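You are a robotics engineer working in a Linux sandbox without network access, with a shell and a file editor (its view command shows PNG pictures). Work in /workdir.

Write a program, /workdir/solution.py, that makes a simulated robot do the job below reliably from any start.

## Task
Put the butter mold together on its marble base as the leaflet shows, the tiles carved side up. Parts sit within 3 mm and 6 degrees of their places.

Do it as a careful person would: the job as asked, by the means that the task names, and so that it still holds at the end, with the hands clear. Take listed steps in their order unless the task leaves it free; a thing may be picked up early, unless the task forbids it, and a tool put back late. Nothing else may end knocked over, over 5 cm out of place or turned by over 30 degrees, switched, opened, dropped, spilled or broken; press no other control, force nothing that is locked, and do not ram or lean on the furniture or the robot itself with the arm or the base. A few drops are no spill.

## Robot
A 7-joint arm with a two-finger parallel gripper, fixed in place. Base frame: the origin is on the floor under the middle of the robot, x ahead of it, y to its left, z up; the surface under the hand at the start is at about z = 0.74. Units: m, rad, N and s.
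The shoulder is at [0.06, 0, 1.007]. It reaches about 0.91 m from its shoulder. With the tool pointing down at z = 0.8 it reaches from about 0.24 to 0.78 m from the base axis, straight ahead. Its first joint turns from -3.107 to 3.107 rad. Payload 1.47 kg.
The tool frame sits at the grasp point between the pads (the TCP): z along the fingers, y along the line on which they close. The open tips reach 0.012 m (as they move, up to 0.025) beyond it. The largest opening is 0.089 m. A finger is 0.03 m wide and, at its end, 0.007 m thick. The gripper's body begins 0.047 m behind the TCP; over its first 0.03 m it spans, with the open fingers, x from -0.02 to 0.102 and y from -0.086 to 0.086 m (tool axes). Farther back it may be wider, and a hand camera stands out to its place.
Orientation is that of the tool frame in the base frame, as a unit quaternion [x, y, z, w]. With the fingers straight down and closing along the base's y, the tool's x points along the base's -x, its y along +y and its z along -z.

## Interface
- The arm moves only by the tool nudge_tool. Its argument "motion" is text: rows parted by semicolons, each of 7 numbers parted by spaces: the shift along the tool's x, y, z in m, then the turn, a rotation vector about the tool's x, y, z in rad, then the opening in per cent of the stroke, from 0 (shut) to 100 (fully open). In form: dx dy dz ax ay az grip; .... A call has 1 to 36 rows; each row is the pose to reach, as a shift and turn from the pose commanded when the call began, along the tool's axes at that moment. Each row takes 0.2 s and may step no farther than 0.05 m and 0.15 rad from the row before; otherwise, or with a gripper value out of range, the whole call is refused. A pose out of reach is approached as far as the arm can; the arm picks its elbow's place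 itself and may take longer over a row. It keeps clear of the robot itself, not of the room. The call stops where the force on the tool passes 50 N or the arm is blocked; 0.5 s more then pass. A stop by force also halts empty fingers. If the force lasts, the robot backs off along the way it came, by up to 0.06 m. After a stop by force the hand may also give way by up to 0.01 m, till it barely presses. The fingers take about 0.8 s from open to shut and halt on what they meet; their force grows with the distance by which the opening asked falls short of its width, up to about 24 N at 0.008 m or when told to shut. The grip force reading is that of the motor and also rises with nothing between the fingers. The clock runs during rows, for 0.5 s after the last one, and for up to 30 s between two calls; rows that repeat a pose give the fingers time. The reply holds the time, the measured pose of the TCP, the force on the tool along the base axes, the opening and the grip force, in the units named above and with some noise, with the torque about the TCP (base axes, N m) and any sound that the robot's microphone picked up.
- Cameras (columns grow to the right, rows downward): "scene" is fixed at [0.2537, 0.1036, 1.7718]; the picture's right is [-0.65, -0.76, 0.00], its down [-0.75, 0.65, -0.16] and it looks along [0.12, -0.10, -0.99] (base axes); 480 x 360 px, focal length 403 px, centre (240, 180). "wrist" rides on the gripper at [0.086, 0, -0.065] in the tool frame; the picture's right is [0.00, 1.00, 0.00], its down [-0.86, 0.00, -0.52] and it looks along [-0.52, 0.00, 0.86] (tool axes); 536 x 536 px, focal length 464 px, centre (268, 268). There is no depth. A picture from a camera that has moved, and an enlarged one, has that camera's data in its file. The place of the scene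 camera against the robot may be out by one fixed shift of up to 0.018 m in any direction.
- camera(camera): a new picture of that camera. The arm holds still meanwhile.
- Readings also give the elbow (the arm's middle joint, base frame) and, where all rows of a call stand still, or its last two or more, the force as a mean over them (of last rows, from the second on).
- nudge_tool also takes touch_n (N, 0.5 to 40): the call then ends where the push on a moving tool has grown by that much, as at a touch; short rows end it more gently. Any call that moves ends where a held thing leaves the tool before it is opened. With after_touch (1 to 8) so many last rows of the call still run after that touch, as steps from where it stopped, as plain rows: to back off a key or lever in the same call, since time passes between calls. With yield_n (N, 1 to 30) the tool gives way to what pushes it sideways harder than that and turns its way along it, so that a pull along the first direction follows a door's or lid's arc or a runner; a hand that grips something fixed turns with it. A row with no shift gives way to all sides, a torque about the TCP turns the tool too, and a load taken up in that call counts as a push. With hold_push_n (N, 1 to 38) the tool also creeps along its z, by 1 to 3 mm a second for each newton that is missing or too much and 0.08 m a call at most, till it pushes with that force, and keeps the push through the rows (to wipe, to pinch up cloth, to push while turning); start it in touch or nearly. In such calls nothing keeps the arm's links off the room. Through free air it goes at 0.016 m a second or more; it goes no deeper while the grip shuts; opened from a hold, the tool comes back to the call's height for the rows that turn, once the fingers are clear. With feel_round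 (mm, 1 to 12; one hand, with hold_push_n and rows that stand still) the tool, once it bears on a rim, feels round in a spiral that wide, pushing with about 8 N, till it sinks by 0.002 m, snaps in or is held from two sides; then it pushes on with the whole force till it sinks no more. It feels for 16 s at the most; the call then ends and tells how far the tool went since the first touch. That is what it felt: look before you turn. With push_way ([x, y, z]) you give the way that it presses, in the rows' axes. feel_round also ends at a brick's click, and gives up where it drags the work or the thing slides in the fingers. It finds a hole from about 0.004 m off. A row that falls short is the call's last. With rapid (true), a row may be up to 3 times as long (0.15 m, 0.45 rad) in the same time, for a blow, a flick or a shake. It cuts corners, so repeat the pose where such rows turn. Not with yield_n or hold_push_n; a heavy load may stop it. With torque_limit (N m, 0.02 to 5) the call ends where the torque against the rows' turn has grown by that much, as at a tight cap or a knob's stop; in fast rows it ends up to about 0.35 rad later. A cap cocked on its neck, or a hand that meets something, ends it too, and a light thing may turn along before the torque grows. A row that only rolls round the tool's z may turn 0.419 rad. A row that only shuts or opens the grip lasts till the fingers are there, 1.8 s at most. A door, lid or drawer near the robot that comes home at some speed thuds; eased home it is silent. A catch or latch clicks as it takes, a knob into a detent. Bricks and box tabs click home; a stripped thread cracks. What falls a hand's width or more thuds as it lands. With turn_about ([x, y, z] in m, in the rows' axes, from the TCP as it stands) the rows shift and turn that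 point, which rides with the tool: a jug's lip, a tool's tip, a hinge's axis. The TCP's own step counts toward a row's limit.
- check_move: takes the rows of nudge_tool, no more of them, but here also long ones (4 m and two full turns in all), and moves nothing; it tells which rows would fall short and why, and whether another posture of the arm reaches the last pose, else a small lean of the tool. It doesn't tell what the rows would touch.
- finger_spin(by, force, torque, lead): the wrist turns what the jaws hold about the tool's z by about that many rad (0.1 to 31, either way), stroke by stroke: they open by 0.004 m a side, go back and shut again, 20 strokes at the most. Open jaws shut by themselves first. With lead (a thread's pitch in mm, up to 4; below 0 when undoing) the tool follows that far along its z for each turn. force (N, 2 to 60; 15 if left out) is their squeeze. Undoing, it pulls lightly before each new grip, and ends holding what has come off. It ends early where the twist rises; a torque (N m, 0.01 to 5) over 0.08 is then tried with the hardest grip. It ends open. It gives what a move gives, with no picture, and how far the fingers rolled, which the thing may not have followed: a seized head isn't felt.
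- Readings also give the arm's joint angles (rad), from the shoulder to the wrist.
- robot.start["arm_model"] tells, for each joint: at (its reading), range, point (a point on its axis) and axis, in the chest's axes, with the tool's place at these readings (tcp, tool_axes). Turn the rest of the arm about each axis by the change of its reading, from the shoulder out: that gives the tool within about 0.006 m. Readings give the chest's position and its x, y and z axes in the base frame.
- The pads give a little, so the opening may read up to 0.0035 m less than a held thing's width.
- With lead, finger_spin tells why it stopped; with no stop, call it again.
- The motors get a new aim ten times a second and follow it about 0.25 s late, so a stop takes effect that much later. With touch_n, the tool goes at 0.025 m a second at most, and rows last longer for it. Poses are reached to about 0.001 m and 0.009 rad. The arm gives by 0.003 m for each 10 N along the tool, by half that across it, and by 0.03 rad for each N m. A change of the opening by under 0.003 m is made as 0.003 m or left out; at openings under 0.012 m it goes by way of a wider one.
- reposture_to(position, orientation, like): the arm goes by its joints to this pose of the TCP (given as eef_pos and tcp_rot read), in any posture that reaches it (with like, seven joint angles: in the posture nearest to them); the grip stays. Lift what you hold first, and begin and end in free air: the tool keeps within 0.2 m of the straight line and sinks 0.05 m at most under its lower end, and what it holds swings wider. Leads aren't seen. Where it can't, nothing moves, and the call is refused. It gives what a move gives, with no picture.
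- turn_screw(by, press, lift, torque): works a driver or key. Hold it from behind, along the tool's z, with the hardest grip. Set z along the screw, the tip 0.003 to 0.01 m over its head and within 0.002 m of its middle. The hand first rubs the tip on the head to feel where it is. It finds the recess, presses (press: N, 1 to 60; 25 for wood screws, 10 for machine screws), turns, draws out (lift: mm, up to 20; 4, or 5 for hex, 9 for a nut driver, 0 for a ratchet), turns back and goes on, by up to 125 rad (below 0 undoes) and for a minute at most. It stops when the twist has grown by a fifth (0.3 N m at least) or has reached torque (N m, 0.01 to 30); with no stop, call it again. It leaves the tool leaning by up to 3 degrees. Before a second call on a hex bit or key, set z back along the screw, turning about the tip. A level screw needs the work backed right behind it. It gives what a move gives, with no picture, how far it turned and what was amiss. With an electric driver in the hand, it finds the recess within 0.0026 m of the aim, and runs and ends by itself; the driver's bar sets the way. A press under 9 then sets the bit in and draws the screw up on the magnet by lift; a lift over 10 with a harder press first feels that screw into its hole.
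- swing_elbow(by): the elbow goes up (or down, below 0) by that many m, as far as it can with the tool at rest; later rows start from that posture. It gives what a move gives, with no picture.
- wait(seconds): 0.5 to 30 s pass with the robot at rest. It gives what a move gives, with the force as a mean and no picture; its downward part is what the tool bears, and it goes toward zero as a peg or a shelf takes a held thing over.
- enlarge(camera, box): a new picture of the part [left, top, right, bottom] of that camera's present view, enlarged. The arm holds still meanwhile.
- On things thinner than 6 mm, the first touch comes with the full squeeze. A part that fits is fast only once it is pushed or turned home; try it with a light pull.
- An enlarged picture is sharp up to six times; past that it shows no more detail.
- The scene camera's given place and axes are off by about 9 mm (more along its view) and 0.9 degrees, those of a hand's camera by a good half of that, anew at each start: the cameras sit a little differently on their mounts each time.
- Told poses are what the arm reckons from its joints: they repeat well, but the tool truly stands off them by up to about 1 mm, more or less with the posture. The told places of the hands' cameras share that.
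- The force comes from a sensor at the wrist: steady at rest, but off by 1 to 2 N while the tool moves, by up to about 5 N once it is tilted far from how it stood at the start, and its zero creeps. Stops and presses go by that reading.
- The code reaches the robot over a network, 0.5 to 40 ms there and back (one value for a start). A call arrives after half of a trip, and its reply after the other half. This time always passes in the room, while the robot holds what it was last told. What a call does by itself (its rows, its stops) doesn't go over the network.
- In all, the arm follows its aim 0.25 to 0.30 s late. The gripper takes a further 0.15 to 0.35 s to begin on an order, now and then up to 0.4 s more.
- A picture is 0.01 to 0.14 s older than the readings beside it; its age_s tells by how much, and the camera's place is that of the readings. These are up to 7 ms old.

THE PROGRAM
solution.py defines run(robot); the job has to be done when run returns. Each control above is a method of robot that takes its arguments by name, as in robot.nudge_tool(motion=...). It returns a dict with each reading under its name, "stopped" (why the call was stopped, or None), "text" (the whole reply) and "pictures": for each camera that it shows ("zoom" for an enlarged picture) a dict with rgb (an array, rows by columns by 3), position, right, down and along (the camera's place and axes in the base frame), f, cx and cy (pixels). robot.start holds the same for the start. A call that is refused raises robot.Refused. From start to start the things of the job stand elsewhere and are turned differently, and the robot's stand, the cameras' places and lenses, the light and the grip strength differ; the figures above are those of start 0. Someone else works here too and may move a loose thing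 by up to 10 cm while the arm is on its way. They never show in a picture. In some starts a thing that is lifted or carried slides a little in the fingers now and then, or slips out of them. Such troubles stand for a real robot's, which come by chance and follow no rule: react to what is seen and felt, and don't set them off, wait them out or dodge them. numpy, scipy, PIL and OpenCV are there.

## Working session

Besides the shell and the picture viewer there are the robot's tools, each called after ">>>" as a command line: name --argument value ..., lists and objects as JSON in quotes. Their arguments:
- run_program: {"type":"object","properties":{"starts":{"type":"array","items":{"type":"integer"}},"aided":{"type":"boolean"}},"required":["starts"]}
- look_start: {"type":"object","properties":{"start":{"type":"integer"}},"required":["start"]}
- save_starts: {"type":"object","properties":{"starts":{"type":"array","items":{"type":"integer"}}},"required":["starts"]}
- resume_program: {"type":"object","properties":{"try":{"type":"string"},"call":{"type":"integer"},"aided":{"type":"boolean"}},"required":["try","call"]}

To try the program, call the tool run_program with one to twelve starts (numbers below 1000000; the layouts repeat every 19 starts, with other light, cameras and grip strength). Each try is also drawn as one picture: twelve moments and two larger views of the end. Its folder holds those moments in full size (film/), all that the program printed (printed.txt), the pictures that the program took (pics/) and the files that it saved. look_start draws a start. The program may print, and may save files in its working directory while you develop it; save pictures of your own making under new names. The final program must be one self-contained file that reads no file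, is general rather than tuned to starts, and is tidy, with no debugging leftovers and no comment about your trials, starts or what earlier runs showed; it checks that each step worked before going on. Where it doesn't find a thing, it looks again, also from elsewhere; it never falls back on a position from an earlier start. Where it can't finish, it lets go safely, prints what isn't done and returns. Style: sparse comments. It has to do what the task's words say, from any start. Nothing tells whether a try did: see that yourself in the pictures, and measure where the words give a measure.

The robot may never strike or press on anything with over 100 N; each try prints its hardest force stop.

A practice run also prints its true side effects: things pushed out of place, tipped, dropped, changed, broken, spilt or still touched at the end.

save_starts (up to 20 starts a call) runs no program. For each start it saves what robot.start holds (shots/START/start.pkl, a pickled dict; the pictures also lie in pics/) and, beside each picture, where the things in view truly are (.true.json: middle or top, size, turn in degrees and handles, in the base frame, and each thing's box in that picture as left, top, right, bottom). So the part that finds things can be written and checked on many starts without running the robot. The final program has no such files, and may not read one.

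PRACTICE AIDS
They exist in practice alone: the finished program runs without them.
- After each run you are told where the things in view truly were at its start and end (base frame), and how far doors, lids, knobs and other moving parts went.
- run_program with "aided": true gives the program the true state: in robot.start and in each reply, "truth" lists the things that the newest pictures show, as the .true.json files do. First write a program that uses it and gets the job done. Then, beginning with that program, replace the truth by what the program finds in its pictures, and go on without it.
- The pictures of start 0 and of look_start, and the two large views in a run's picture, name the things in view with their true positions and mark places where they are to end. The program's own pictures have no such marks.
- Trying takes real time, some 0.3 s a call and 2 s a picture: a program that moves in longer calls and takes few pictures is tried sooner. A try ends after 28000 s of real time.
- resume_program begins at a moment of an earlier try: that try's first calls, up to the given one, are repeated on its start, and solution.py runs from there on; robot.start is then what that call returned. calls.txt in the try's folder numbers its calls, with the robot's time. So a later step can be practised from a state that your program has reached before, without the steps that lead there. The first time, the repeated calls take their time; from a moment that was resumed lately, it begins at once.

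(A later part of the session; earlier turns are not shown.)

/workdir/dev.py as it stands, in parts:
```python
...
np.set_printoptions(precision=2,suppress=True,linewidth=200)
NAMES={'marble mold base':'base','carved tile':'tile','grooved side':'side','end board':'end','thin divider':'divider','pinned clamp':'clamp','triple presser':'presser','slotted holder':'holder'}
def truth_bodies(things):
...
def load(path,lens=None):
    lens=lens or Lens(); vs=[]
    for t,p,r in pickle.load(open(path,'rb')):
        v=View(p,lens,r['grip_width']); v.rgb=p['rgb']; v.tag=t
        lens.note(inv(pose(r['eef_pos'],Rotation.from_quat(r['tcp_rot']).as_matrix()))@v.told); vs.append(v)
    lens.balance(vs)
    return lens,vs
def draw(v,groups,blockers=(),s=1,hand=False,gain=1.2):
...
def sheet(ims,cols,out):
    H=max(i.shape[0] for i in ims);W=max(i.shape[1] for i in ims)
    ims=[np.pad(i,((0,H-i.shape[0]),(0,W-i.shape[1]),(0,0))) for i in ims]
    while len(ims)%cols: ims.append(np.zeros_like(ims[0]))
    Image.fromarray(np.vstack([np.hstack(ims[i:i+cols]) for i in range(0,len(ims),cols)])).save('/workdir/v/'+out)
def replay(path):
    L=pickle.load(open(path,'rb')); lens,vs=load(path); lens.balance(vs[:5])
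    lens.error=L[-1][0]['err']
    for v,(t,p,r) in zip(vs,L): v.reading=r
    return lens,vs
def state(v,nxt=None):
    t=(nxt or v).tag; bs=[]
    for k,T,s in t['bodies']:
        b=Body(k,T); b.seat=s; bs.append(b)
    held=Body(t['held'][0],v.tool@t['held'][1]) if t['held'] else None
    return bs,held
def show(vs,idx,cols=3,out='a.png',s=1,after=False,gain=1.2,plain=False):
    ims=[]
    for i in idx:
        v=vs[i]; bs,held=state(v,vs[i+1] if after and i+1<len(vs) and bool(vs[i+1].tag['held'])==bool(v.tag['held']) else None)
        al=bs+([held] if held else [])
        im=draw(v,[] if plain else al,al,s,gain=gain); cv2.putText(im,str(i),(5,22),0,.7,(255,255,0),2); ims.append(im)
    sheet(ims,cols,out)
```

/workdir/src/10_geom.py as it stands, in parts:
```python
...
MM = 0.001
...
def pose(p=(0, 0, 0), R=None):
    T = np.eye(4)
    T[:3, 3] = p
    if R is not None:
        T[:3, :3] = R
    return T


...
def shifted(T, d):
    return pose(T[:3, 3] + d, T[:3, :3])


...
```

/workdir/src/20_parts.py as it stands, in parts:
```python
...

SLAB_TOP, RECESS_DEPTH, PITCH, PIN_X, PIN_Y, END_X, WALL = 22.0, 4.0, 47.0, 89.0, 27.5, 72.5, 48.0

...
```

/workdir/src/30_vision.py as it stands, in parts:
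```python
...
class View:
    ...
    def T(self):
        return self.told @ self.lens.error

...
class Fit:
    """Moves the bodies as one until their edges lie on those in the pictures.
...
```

View /workdir/v/a.png

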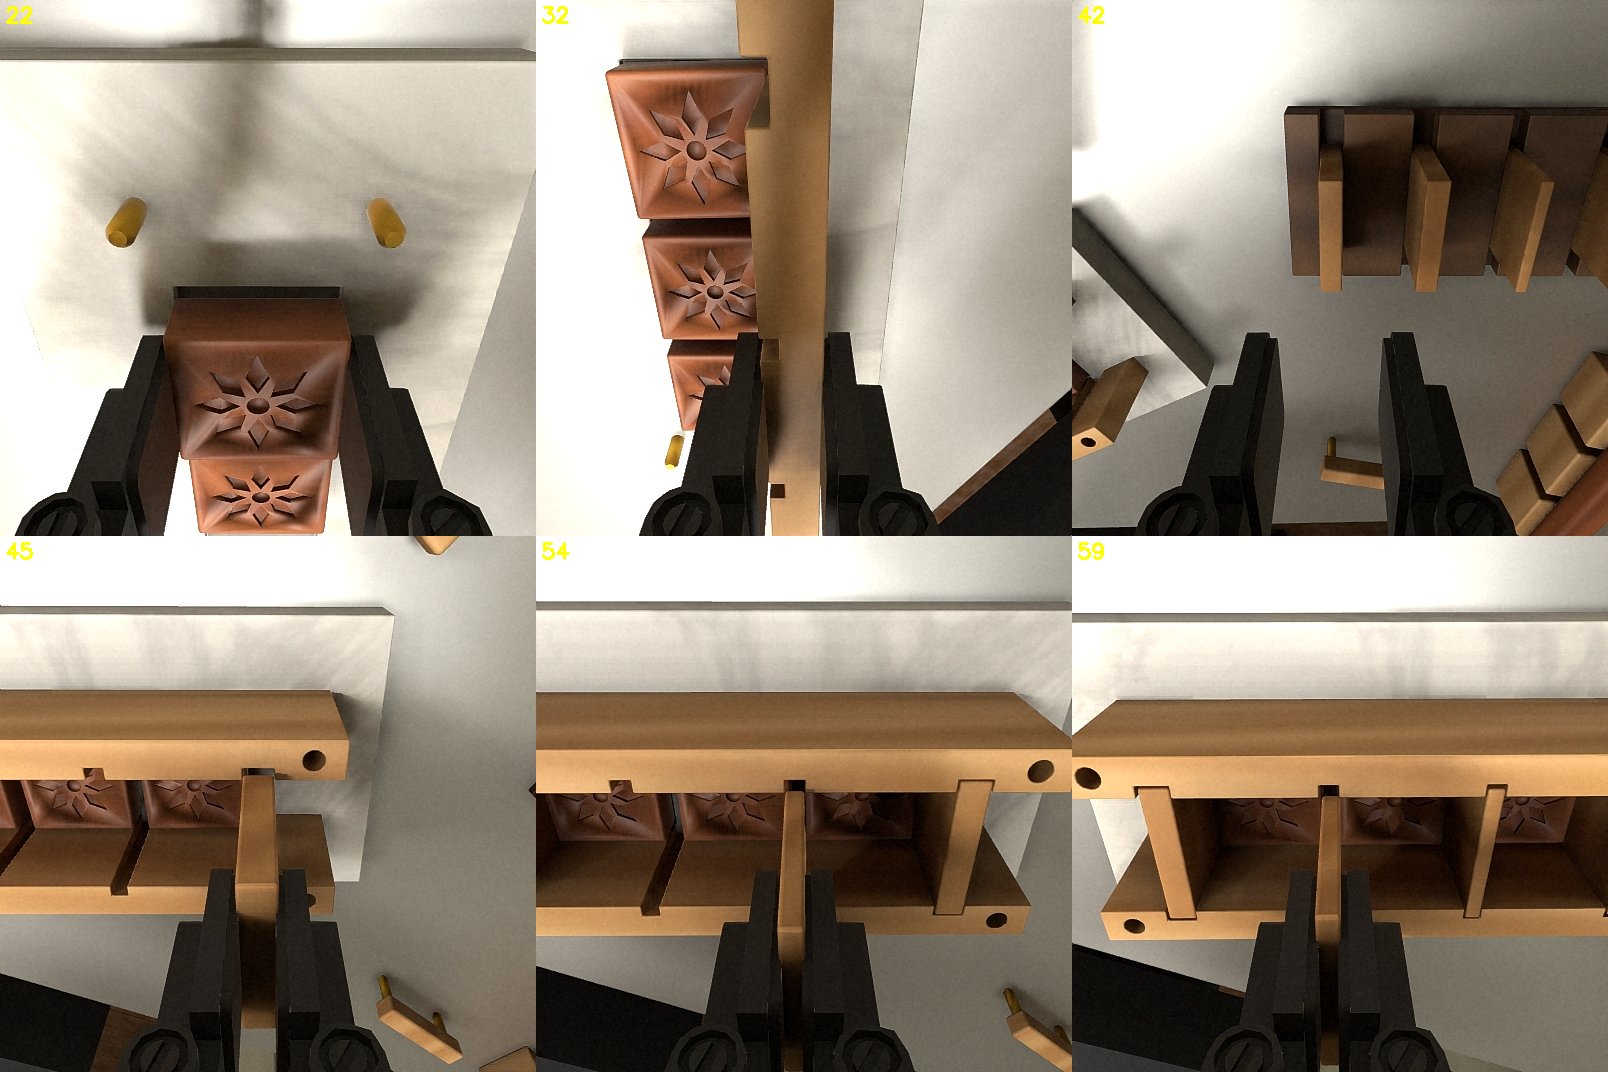

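```bash
cd /workdir; grep -E "seated|down|seen|^\[[0-9]+\] (tile|side|end|div)" runs/013_start6/notes.txt | cut -c1-150; python3 - <<'E'
exec(open('dev.py').read())
lens,vs=replay('runs/013_start6/log.pkl')
show(vs,[22,32,42,45,54,59],3,'a.png',after=True)
E
```

```text
[15] side [410.2  144.62 765.48] 0.99
[15] side [374.89 289.64 764.79] 0.89
[15] end [ 538.28 -271.3   769.99] 0.76
[15] end [ 536.89 -311.29  770.  ] 0.76
[15] divider [ 534.03 -391.22  769.95] 0.72
[15] divider [ 535.24 -351.22  769.97] 0.67
[15] tile [536.78 274.16 749.33] 0.98
[15] tile [625.58  48.22 747.8 ] 0.97
[15] tile [558.69 191.59 749.29] 0.96
[15] tile [558.69 191.59 749.29] seat 1 cost 0.2 lean -0 t 41.6
[16]   seen [ 0.06 -0.36 -0.38 -4.75  0.16  2.99] 1.0
[18]   down stopped in row 5: the force on the tool changed by as much as was asked; the commanded pose now lies on the row's line, as far along as th
[19]   seated [ -0.08  -0.33   0.59 -44.34 -23.79  -3.27] 0.69
[19] tile [625.58  48.22 747.8 ] seat 0 cost 0.4 lean 0 t 77.1
[20]   seen [-0.42  0.54  0.56  0.73  4.3  -4.05] 1.0
[23]   down stopped in row 5: the force on the tool changed by as much as was asked; the commanded pose now lies on the row's line, as far along as th
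[24]   seated [-1.53  0.32  2.34 -7.13 17.24 17.04] 0.91
[24] tile [536.78 274.16 749.33] seat 2 cost 0.4 lean 0 t 117.6
[25]   seen [ 0.03 -0.87 -0.27 -4.66  0.41 -1.89] 0.96
[27]   down stopped in row 5: the force on the tool changed by as much as was asked; the commanded pose now lies on the row's line, as far along as th
[28]   seated [ -1.27  -0.52   2.21 -53.53  11.34  -5.66] 0.08
[28] side [410.2  144.62 765.48] seat 0 cost 0.0 lean 0 t 156.4
[29]   seen [-0.27 -0.12 -1.15  1.22  0.74 -1.15] 1.0
[33]   down stopped in row 10: the force on the tool changed by as much as was asked; the commanded pose now lies on the row's line, as far along as t
[34]   seated [-0.25  0.65 -0.68 10.06  0.82 -1.74] 0.92
[34] side [374.89 289.64 764.79] seat 1 cost 0.0 lean -0 t 181.8
[35]   seen [ 0.35 -0.25 -0.16  0.11 -2.11 -3.51] 0.95
[40]   down stopped in row 11: the force on the tool changed by as much as was asked; the commanded pose now lies on the row's line, as far along as t
[41]   seated [-0.21 -0.04 -0.7   2.06  0.46  0.04] 0.94
[41] end [ 538.28 -271.3   769.99] seat 0 cost 0.0 lean 0 t 212.6
[42]   seen [-0.88  0.24  1.1  -7.22 -9.51 -9.99] 0.76
[46]   down stopped in row 27: the force on the tool changed by as much as was asked; the commanded pose now lies on the row's line, as far along as t
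[47]   seated [ 1.53  0.35 -1.71  0.24 -1.37  1.54] 0.73
[47] end [ 536.89 -311.29  770.  ] seat 1 cost 0.0 lean 0 t 239.8
[48]   seen [ 1.19 -0.07  1.46  6.51  4.61 -8.71] 0.77
[50]   down stopped in row 27: the force on the tool changed by as much as was asked; the commanded pose now lies on the row's line, as far along as t
[51]   seated [  2.59  -0.05  -1.97   1.96 -30.36   0.06] 0.83
[51] divider [ 535.24 -351.22  769.97] seat 0 cost 0.0 lean -0 t 264.0
[52]   seen [-0.88  0.01 -0.93  9.83 31.86 -5.59] 0.77
[54]   down stopped in row 27: the force on the tool changed by as much as was asked; the commanded pose now lies on the row's line, as far along as t
[54]   down stopped in row 2: the force on the tool changed by as much as was asked; the commanded pose now lies on the row's line, as far along as th
[55]   seated [  0.02   0.69   0.57   7.47  -4.36 -19.9 ] 0.63
[55] divider [ 534.03 -391.22  769.95] seat 1 cost 0.0 lean -0 t 316.0
[56]   seen [  3.29  -0.13   3.42  -7.28 -19.18  -3.94] 0.74
[60]   down stopped in row 3: the force on the tool changed by as much as was asked; the commanded pose now lies on the row's line, as far along as th
[60]   down stopped in row 3: the force on the tool changed by as much as was asked; the commanded pose now lies on the row's line, as far along as th
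[60]   down stopped in row 2: the force on the tool changed by as much as was asked; the commanded pose now lies on the row's line, as far along as th
[60]   down stopped in row 2: the force on the tool changed by as much as was asked; the commanded pose now lies on the row's line, as far along as th
```

View /workdir/v/a.png

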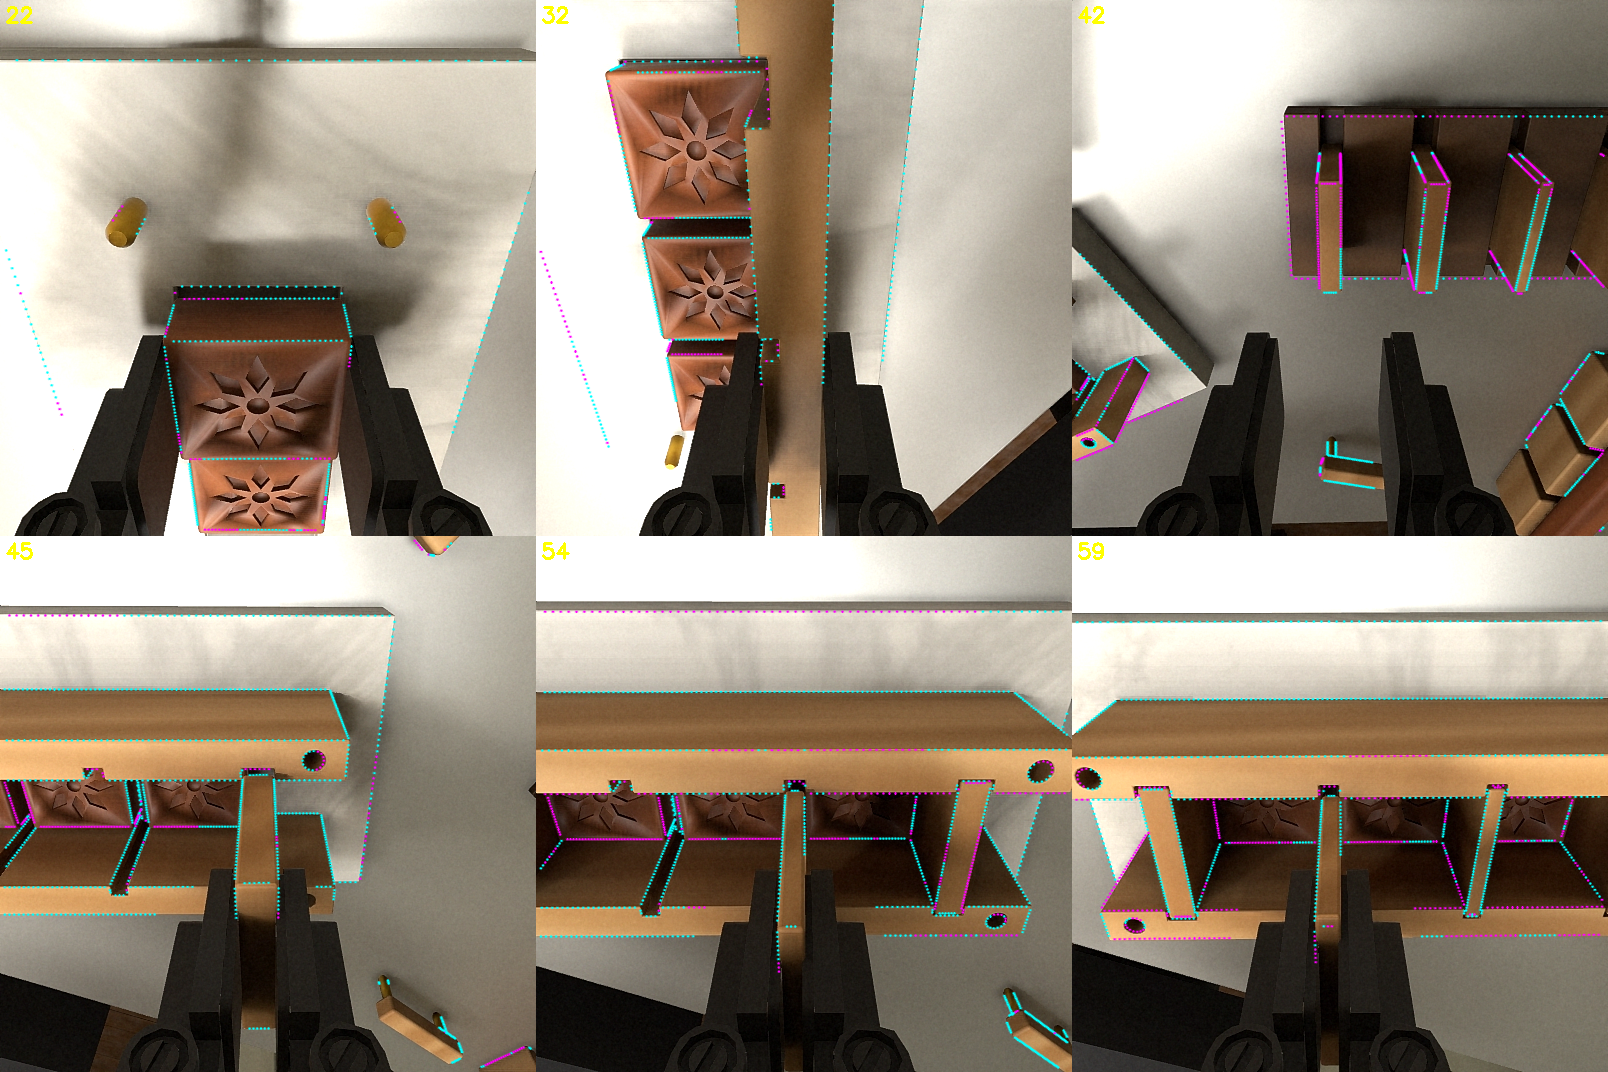

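```bash
cd /workdir; python3 - <<'E'
exec(open('dev.py').read())
lens,vs=replay('runs/013_start6/log.pkl')
def crop(i,x0,y0,x1,y1,s,ov):
    v=vs[i]; bs,held=state(v,vs[i+1] if bool(vs[i+1].tag['held'])==bool(v.tag['held']) else None); al=bs+([held] if held else [])
    im=draw(v,al if ov else [],al,s,gain=1.3); return im[y0*s:y1*s,x0*s:x1*s]
ims=[crop(45,215,215,305,395,4,0),crop(54,215,225,305,405,4,0),crop(54,385,225,475,405,4,0),crop(42,215,130,305,310,4,0),
crop(45,215,215,305,395,4,1),crop(54,215,225,305,405,4,1),crop(54,385,225,475,405,4,1),crop(42,215,130,305,310,4,1)]
sheet(ims,4,'a.png')
t=json.load(open('shots/6/pics/000_scene.true.json'))['things']
for x in t:
    if x['name'] in ('end board','thin divider','slotted holder','marble mold base'): print({k:v for k,v in x.items() if k not in('box',)})
E
```

```text
{'name': 'marble mold base', 'centre': [0.432, -0.059, 0.758], 'size': [0.24, 0.12, 0.036], 'yaw': -64.0, 'tilt': 0, 'foot_top_z': [0.74, 0.776]}
{'name': 'end board', 'centre': [0.538, -0.272, 0.769], 'size': [0.009, 0.049, 0.048], 'yaw': -92.0, 'tilt': 0, 'foot_top_z': [0.745, 0.793]}
{'name': 'end board', 'centre': [0.537, -0.312, 0.769], 'size': [0.009, 0.049, 0.048], 'yaw': -92.0, 'tilt': 0, 'foot_top_z': [0.745, 0.793]}
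{'name': 'thin divider', 'centre': [0.535, -0.352, 0.769], 'size': [0.005, 0.049, 0.048], 'yaw': -92.0, 'tilt': 0, 'foot_top_z': [0.745, 0.793]}
{'name': 'thin divider', 'centre': [0.534, -0.392, 0.769], 'size': [0.005, 0.049, 0.048], 'yaw': -92.0, 'tilt': 0, 'foot_top_z': [0.745, 0.793]}
```

View /workdir/v/a.png

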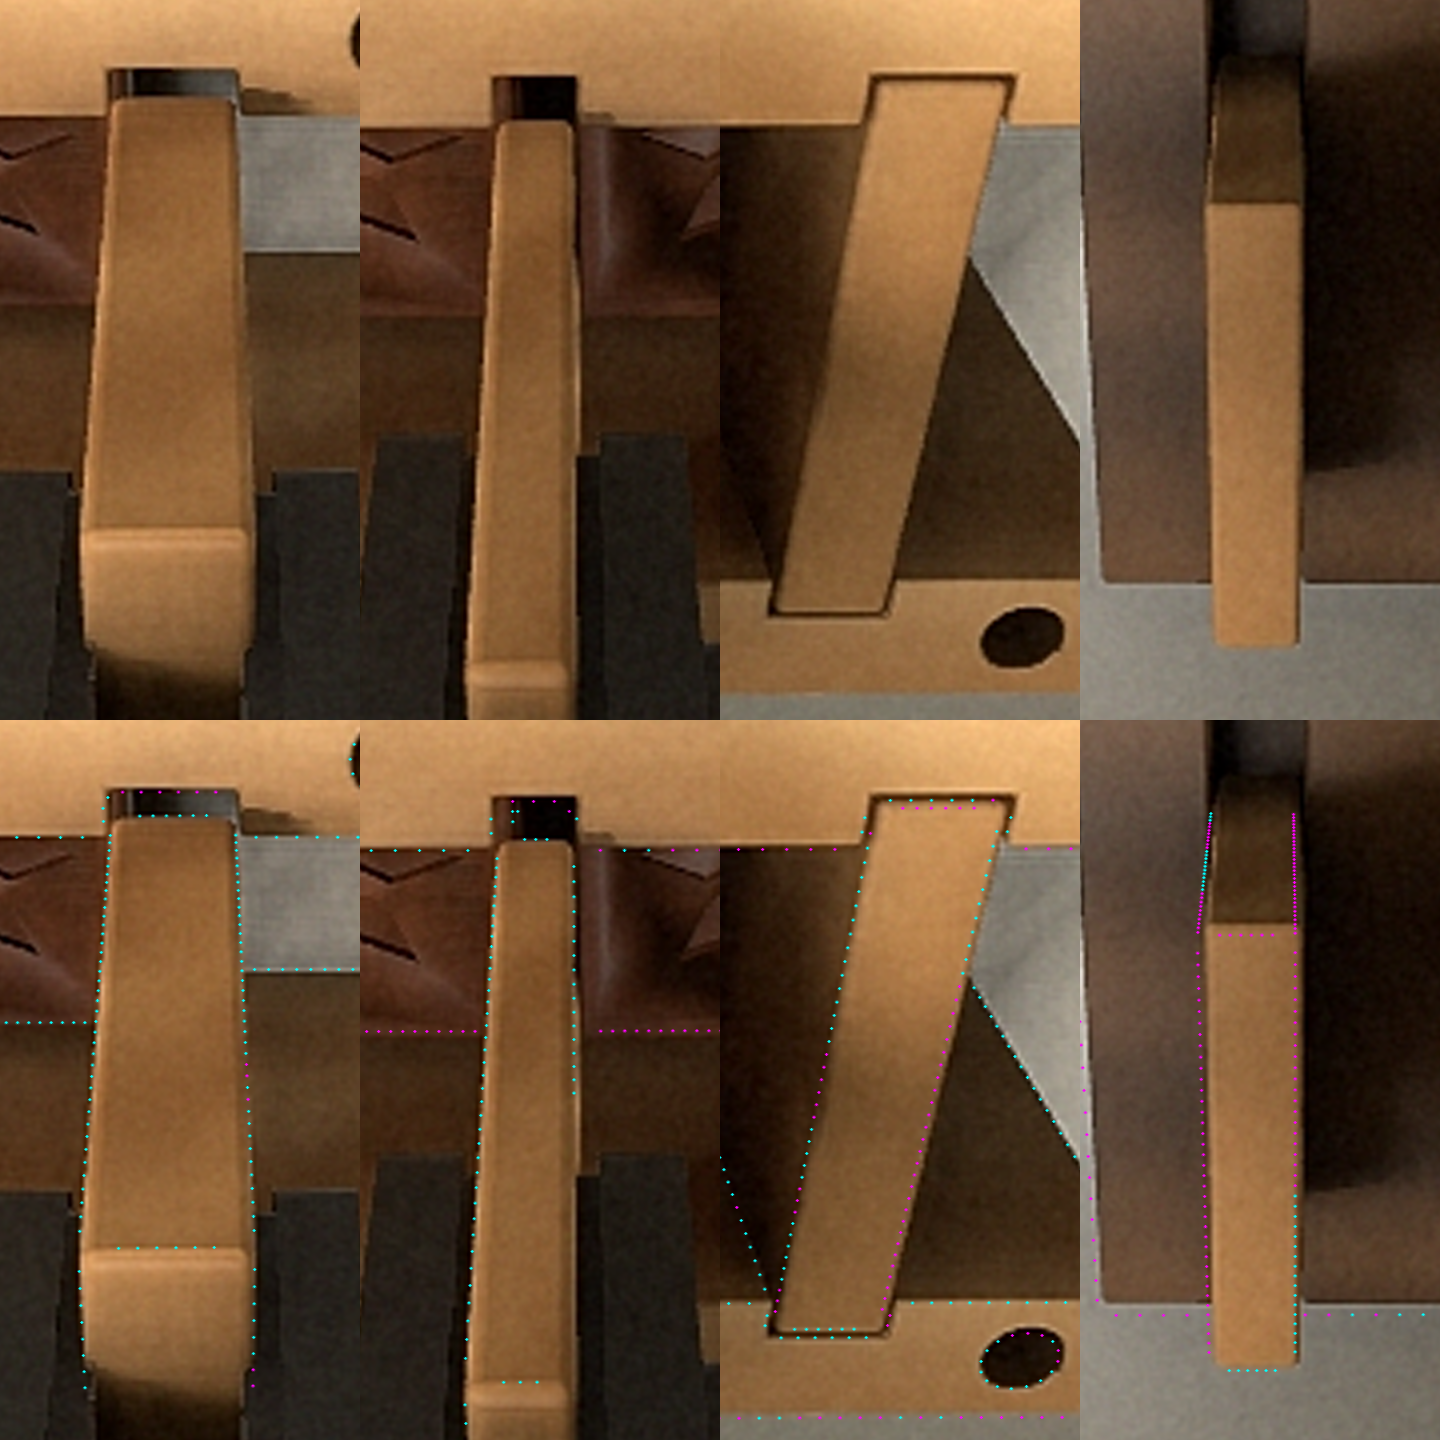

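```bash
cd /workdir; cp -r src src_v1; sed -i 's/= 22.0, 4.0, 47.0/= 22.0, 3.0, 47.0/' src/20_parts.py
python3 - <<'E'
exec(open('dev.py').read())
lens,vs=replay('runs/013_start6/log.pkl')
# seated check: tight against loose
for i,kind in ((19,'tile'),(24,'tile'),(28,'tile'),(34,'side'),(41,'side'),(47,'end'),(51,'end'),(55,'divider')):
    v=vs[i]; bs,_=state(v,vs[i+1]); 
    old={(b.kind,b.seat) for b in state(v)[0]}
    for b in bs:
        if b.kind=='tile' and b.seat is not None: b.T=shifted(b.T,Z*MM)
    part=[b for b in bs if b.seat is not None and (b.kind,b.seat) not in old][0]
    mold=[b for b in bs if b.kind=='base' or b.seat is not None]
    rest=[b for b in mold if b is not part]
    f=Fit(rest,[v],shifted(mold[0].T,.04*Z),[.005,.005,.0007,.002,.002,.03],[b for b in bs if b not in rest],[.008,.008,0,0,0,.04])
    for b in mold: b.T=f.D@b.T
    oth=[b for b in bs if b is not part]
    t=Fit([part],[v],pose(part.centre,part.T[:3,:3]),[.0005,.0005,.0003,.004,.004,.01],oth)
    l=Fit([part],[v],pose(part.centre,part.T[:3,:3]),[.003,.003,.004,.08,.08,.05],oth)
    print(i,kind,'mold',f.twist*1000,round(f.support,2),'| tight',t.twist*1000,round(t.support,2),t.count,'| loose',l.twist*1000,round(l.support,2))
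show(vs,[19,28,34,47,55,56],3,'a.png',plain=True)
E
```

```text
19 tile mold [ 0.02 -0.    0.01 -0.56  0.15 -0.01] 0.98 | tight [-0.45  0.56  0.14 -0.19  0.05  1.4 ] 0.93 152 | loose [-0.52  0.42  0.41 -0.47  7.04  4.67] 0.93
24 tile mold [-0.97  0.19  0.24 -0.68 -0.86  1.  ] 0.91 | tight [ 0.14  0.23  0.21 -0.66  1.12 10.51] 0.94 152 | loose [-0.5   0.27  1.27 -3.16 19.   15.34] 0.96
28 tile mold [ 1.07  2.19 -0.36 -1.56  0.65  3.49] 0.66 | tight [0.28 0.41 0.31 0.09 1.32 0.08] 0.91 184 | loose [-0.34  0.54  1.44  2.3  19.55  2.93] 0.92
34 side mold [-0.3   0.12 -0.23 -0.37 -0.07  1.19] 0.77 | tight [-0.09  0.07 -0.13  0.33  1.77 -2.97] 0.99 271 | loose [ 0.01  0.29 -0.3  10.13  1.9  -2.99] 0.99
41 side mold [-0.06 -0.   -0.2  -1.76  0.31 -0.47] 0.77 | tight [-0.01 -0.1  -0.13  0.22 -1.    0.49] 0.98 271 | loose [-0.24 -0.08 -0.51  0.5   0.53  0.5 ] 1.0
47 end mold [-0.04  0.06 -0.23 -0.13  0.48 -0.14] 0.89 | tight [-0.06  0.3  -0.01 -0.44 -0.56 -0.38] 0.91 90 | loose [ 0.99  0.25 -1.27 -2.62  6.15  0.79] 0.93
51 end mold [ 0.04  0.01 -0.13  0.68 -0.09  0.55] 0.93 | tight [ 0.07 -0.09  0.01  0.14 -0.32  0.74] 0.98 90 | loose [  1.38  -0.02  -0.98   3.25 -27.91   0.24] 1.0
55 divider mold [ -0.12   3.63   0.24   2.45  -0.88 -17.03] 0.84 | tight [ 0.4   0.09  0.08 -0.12  0.52 -0.1 ] 0.96 85 | loose [ 0.86  0.11 -0.25  1.13 -3.98 -0.37] 0.96
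```

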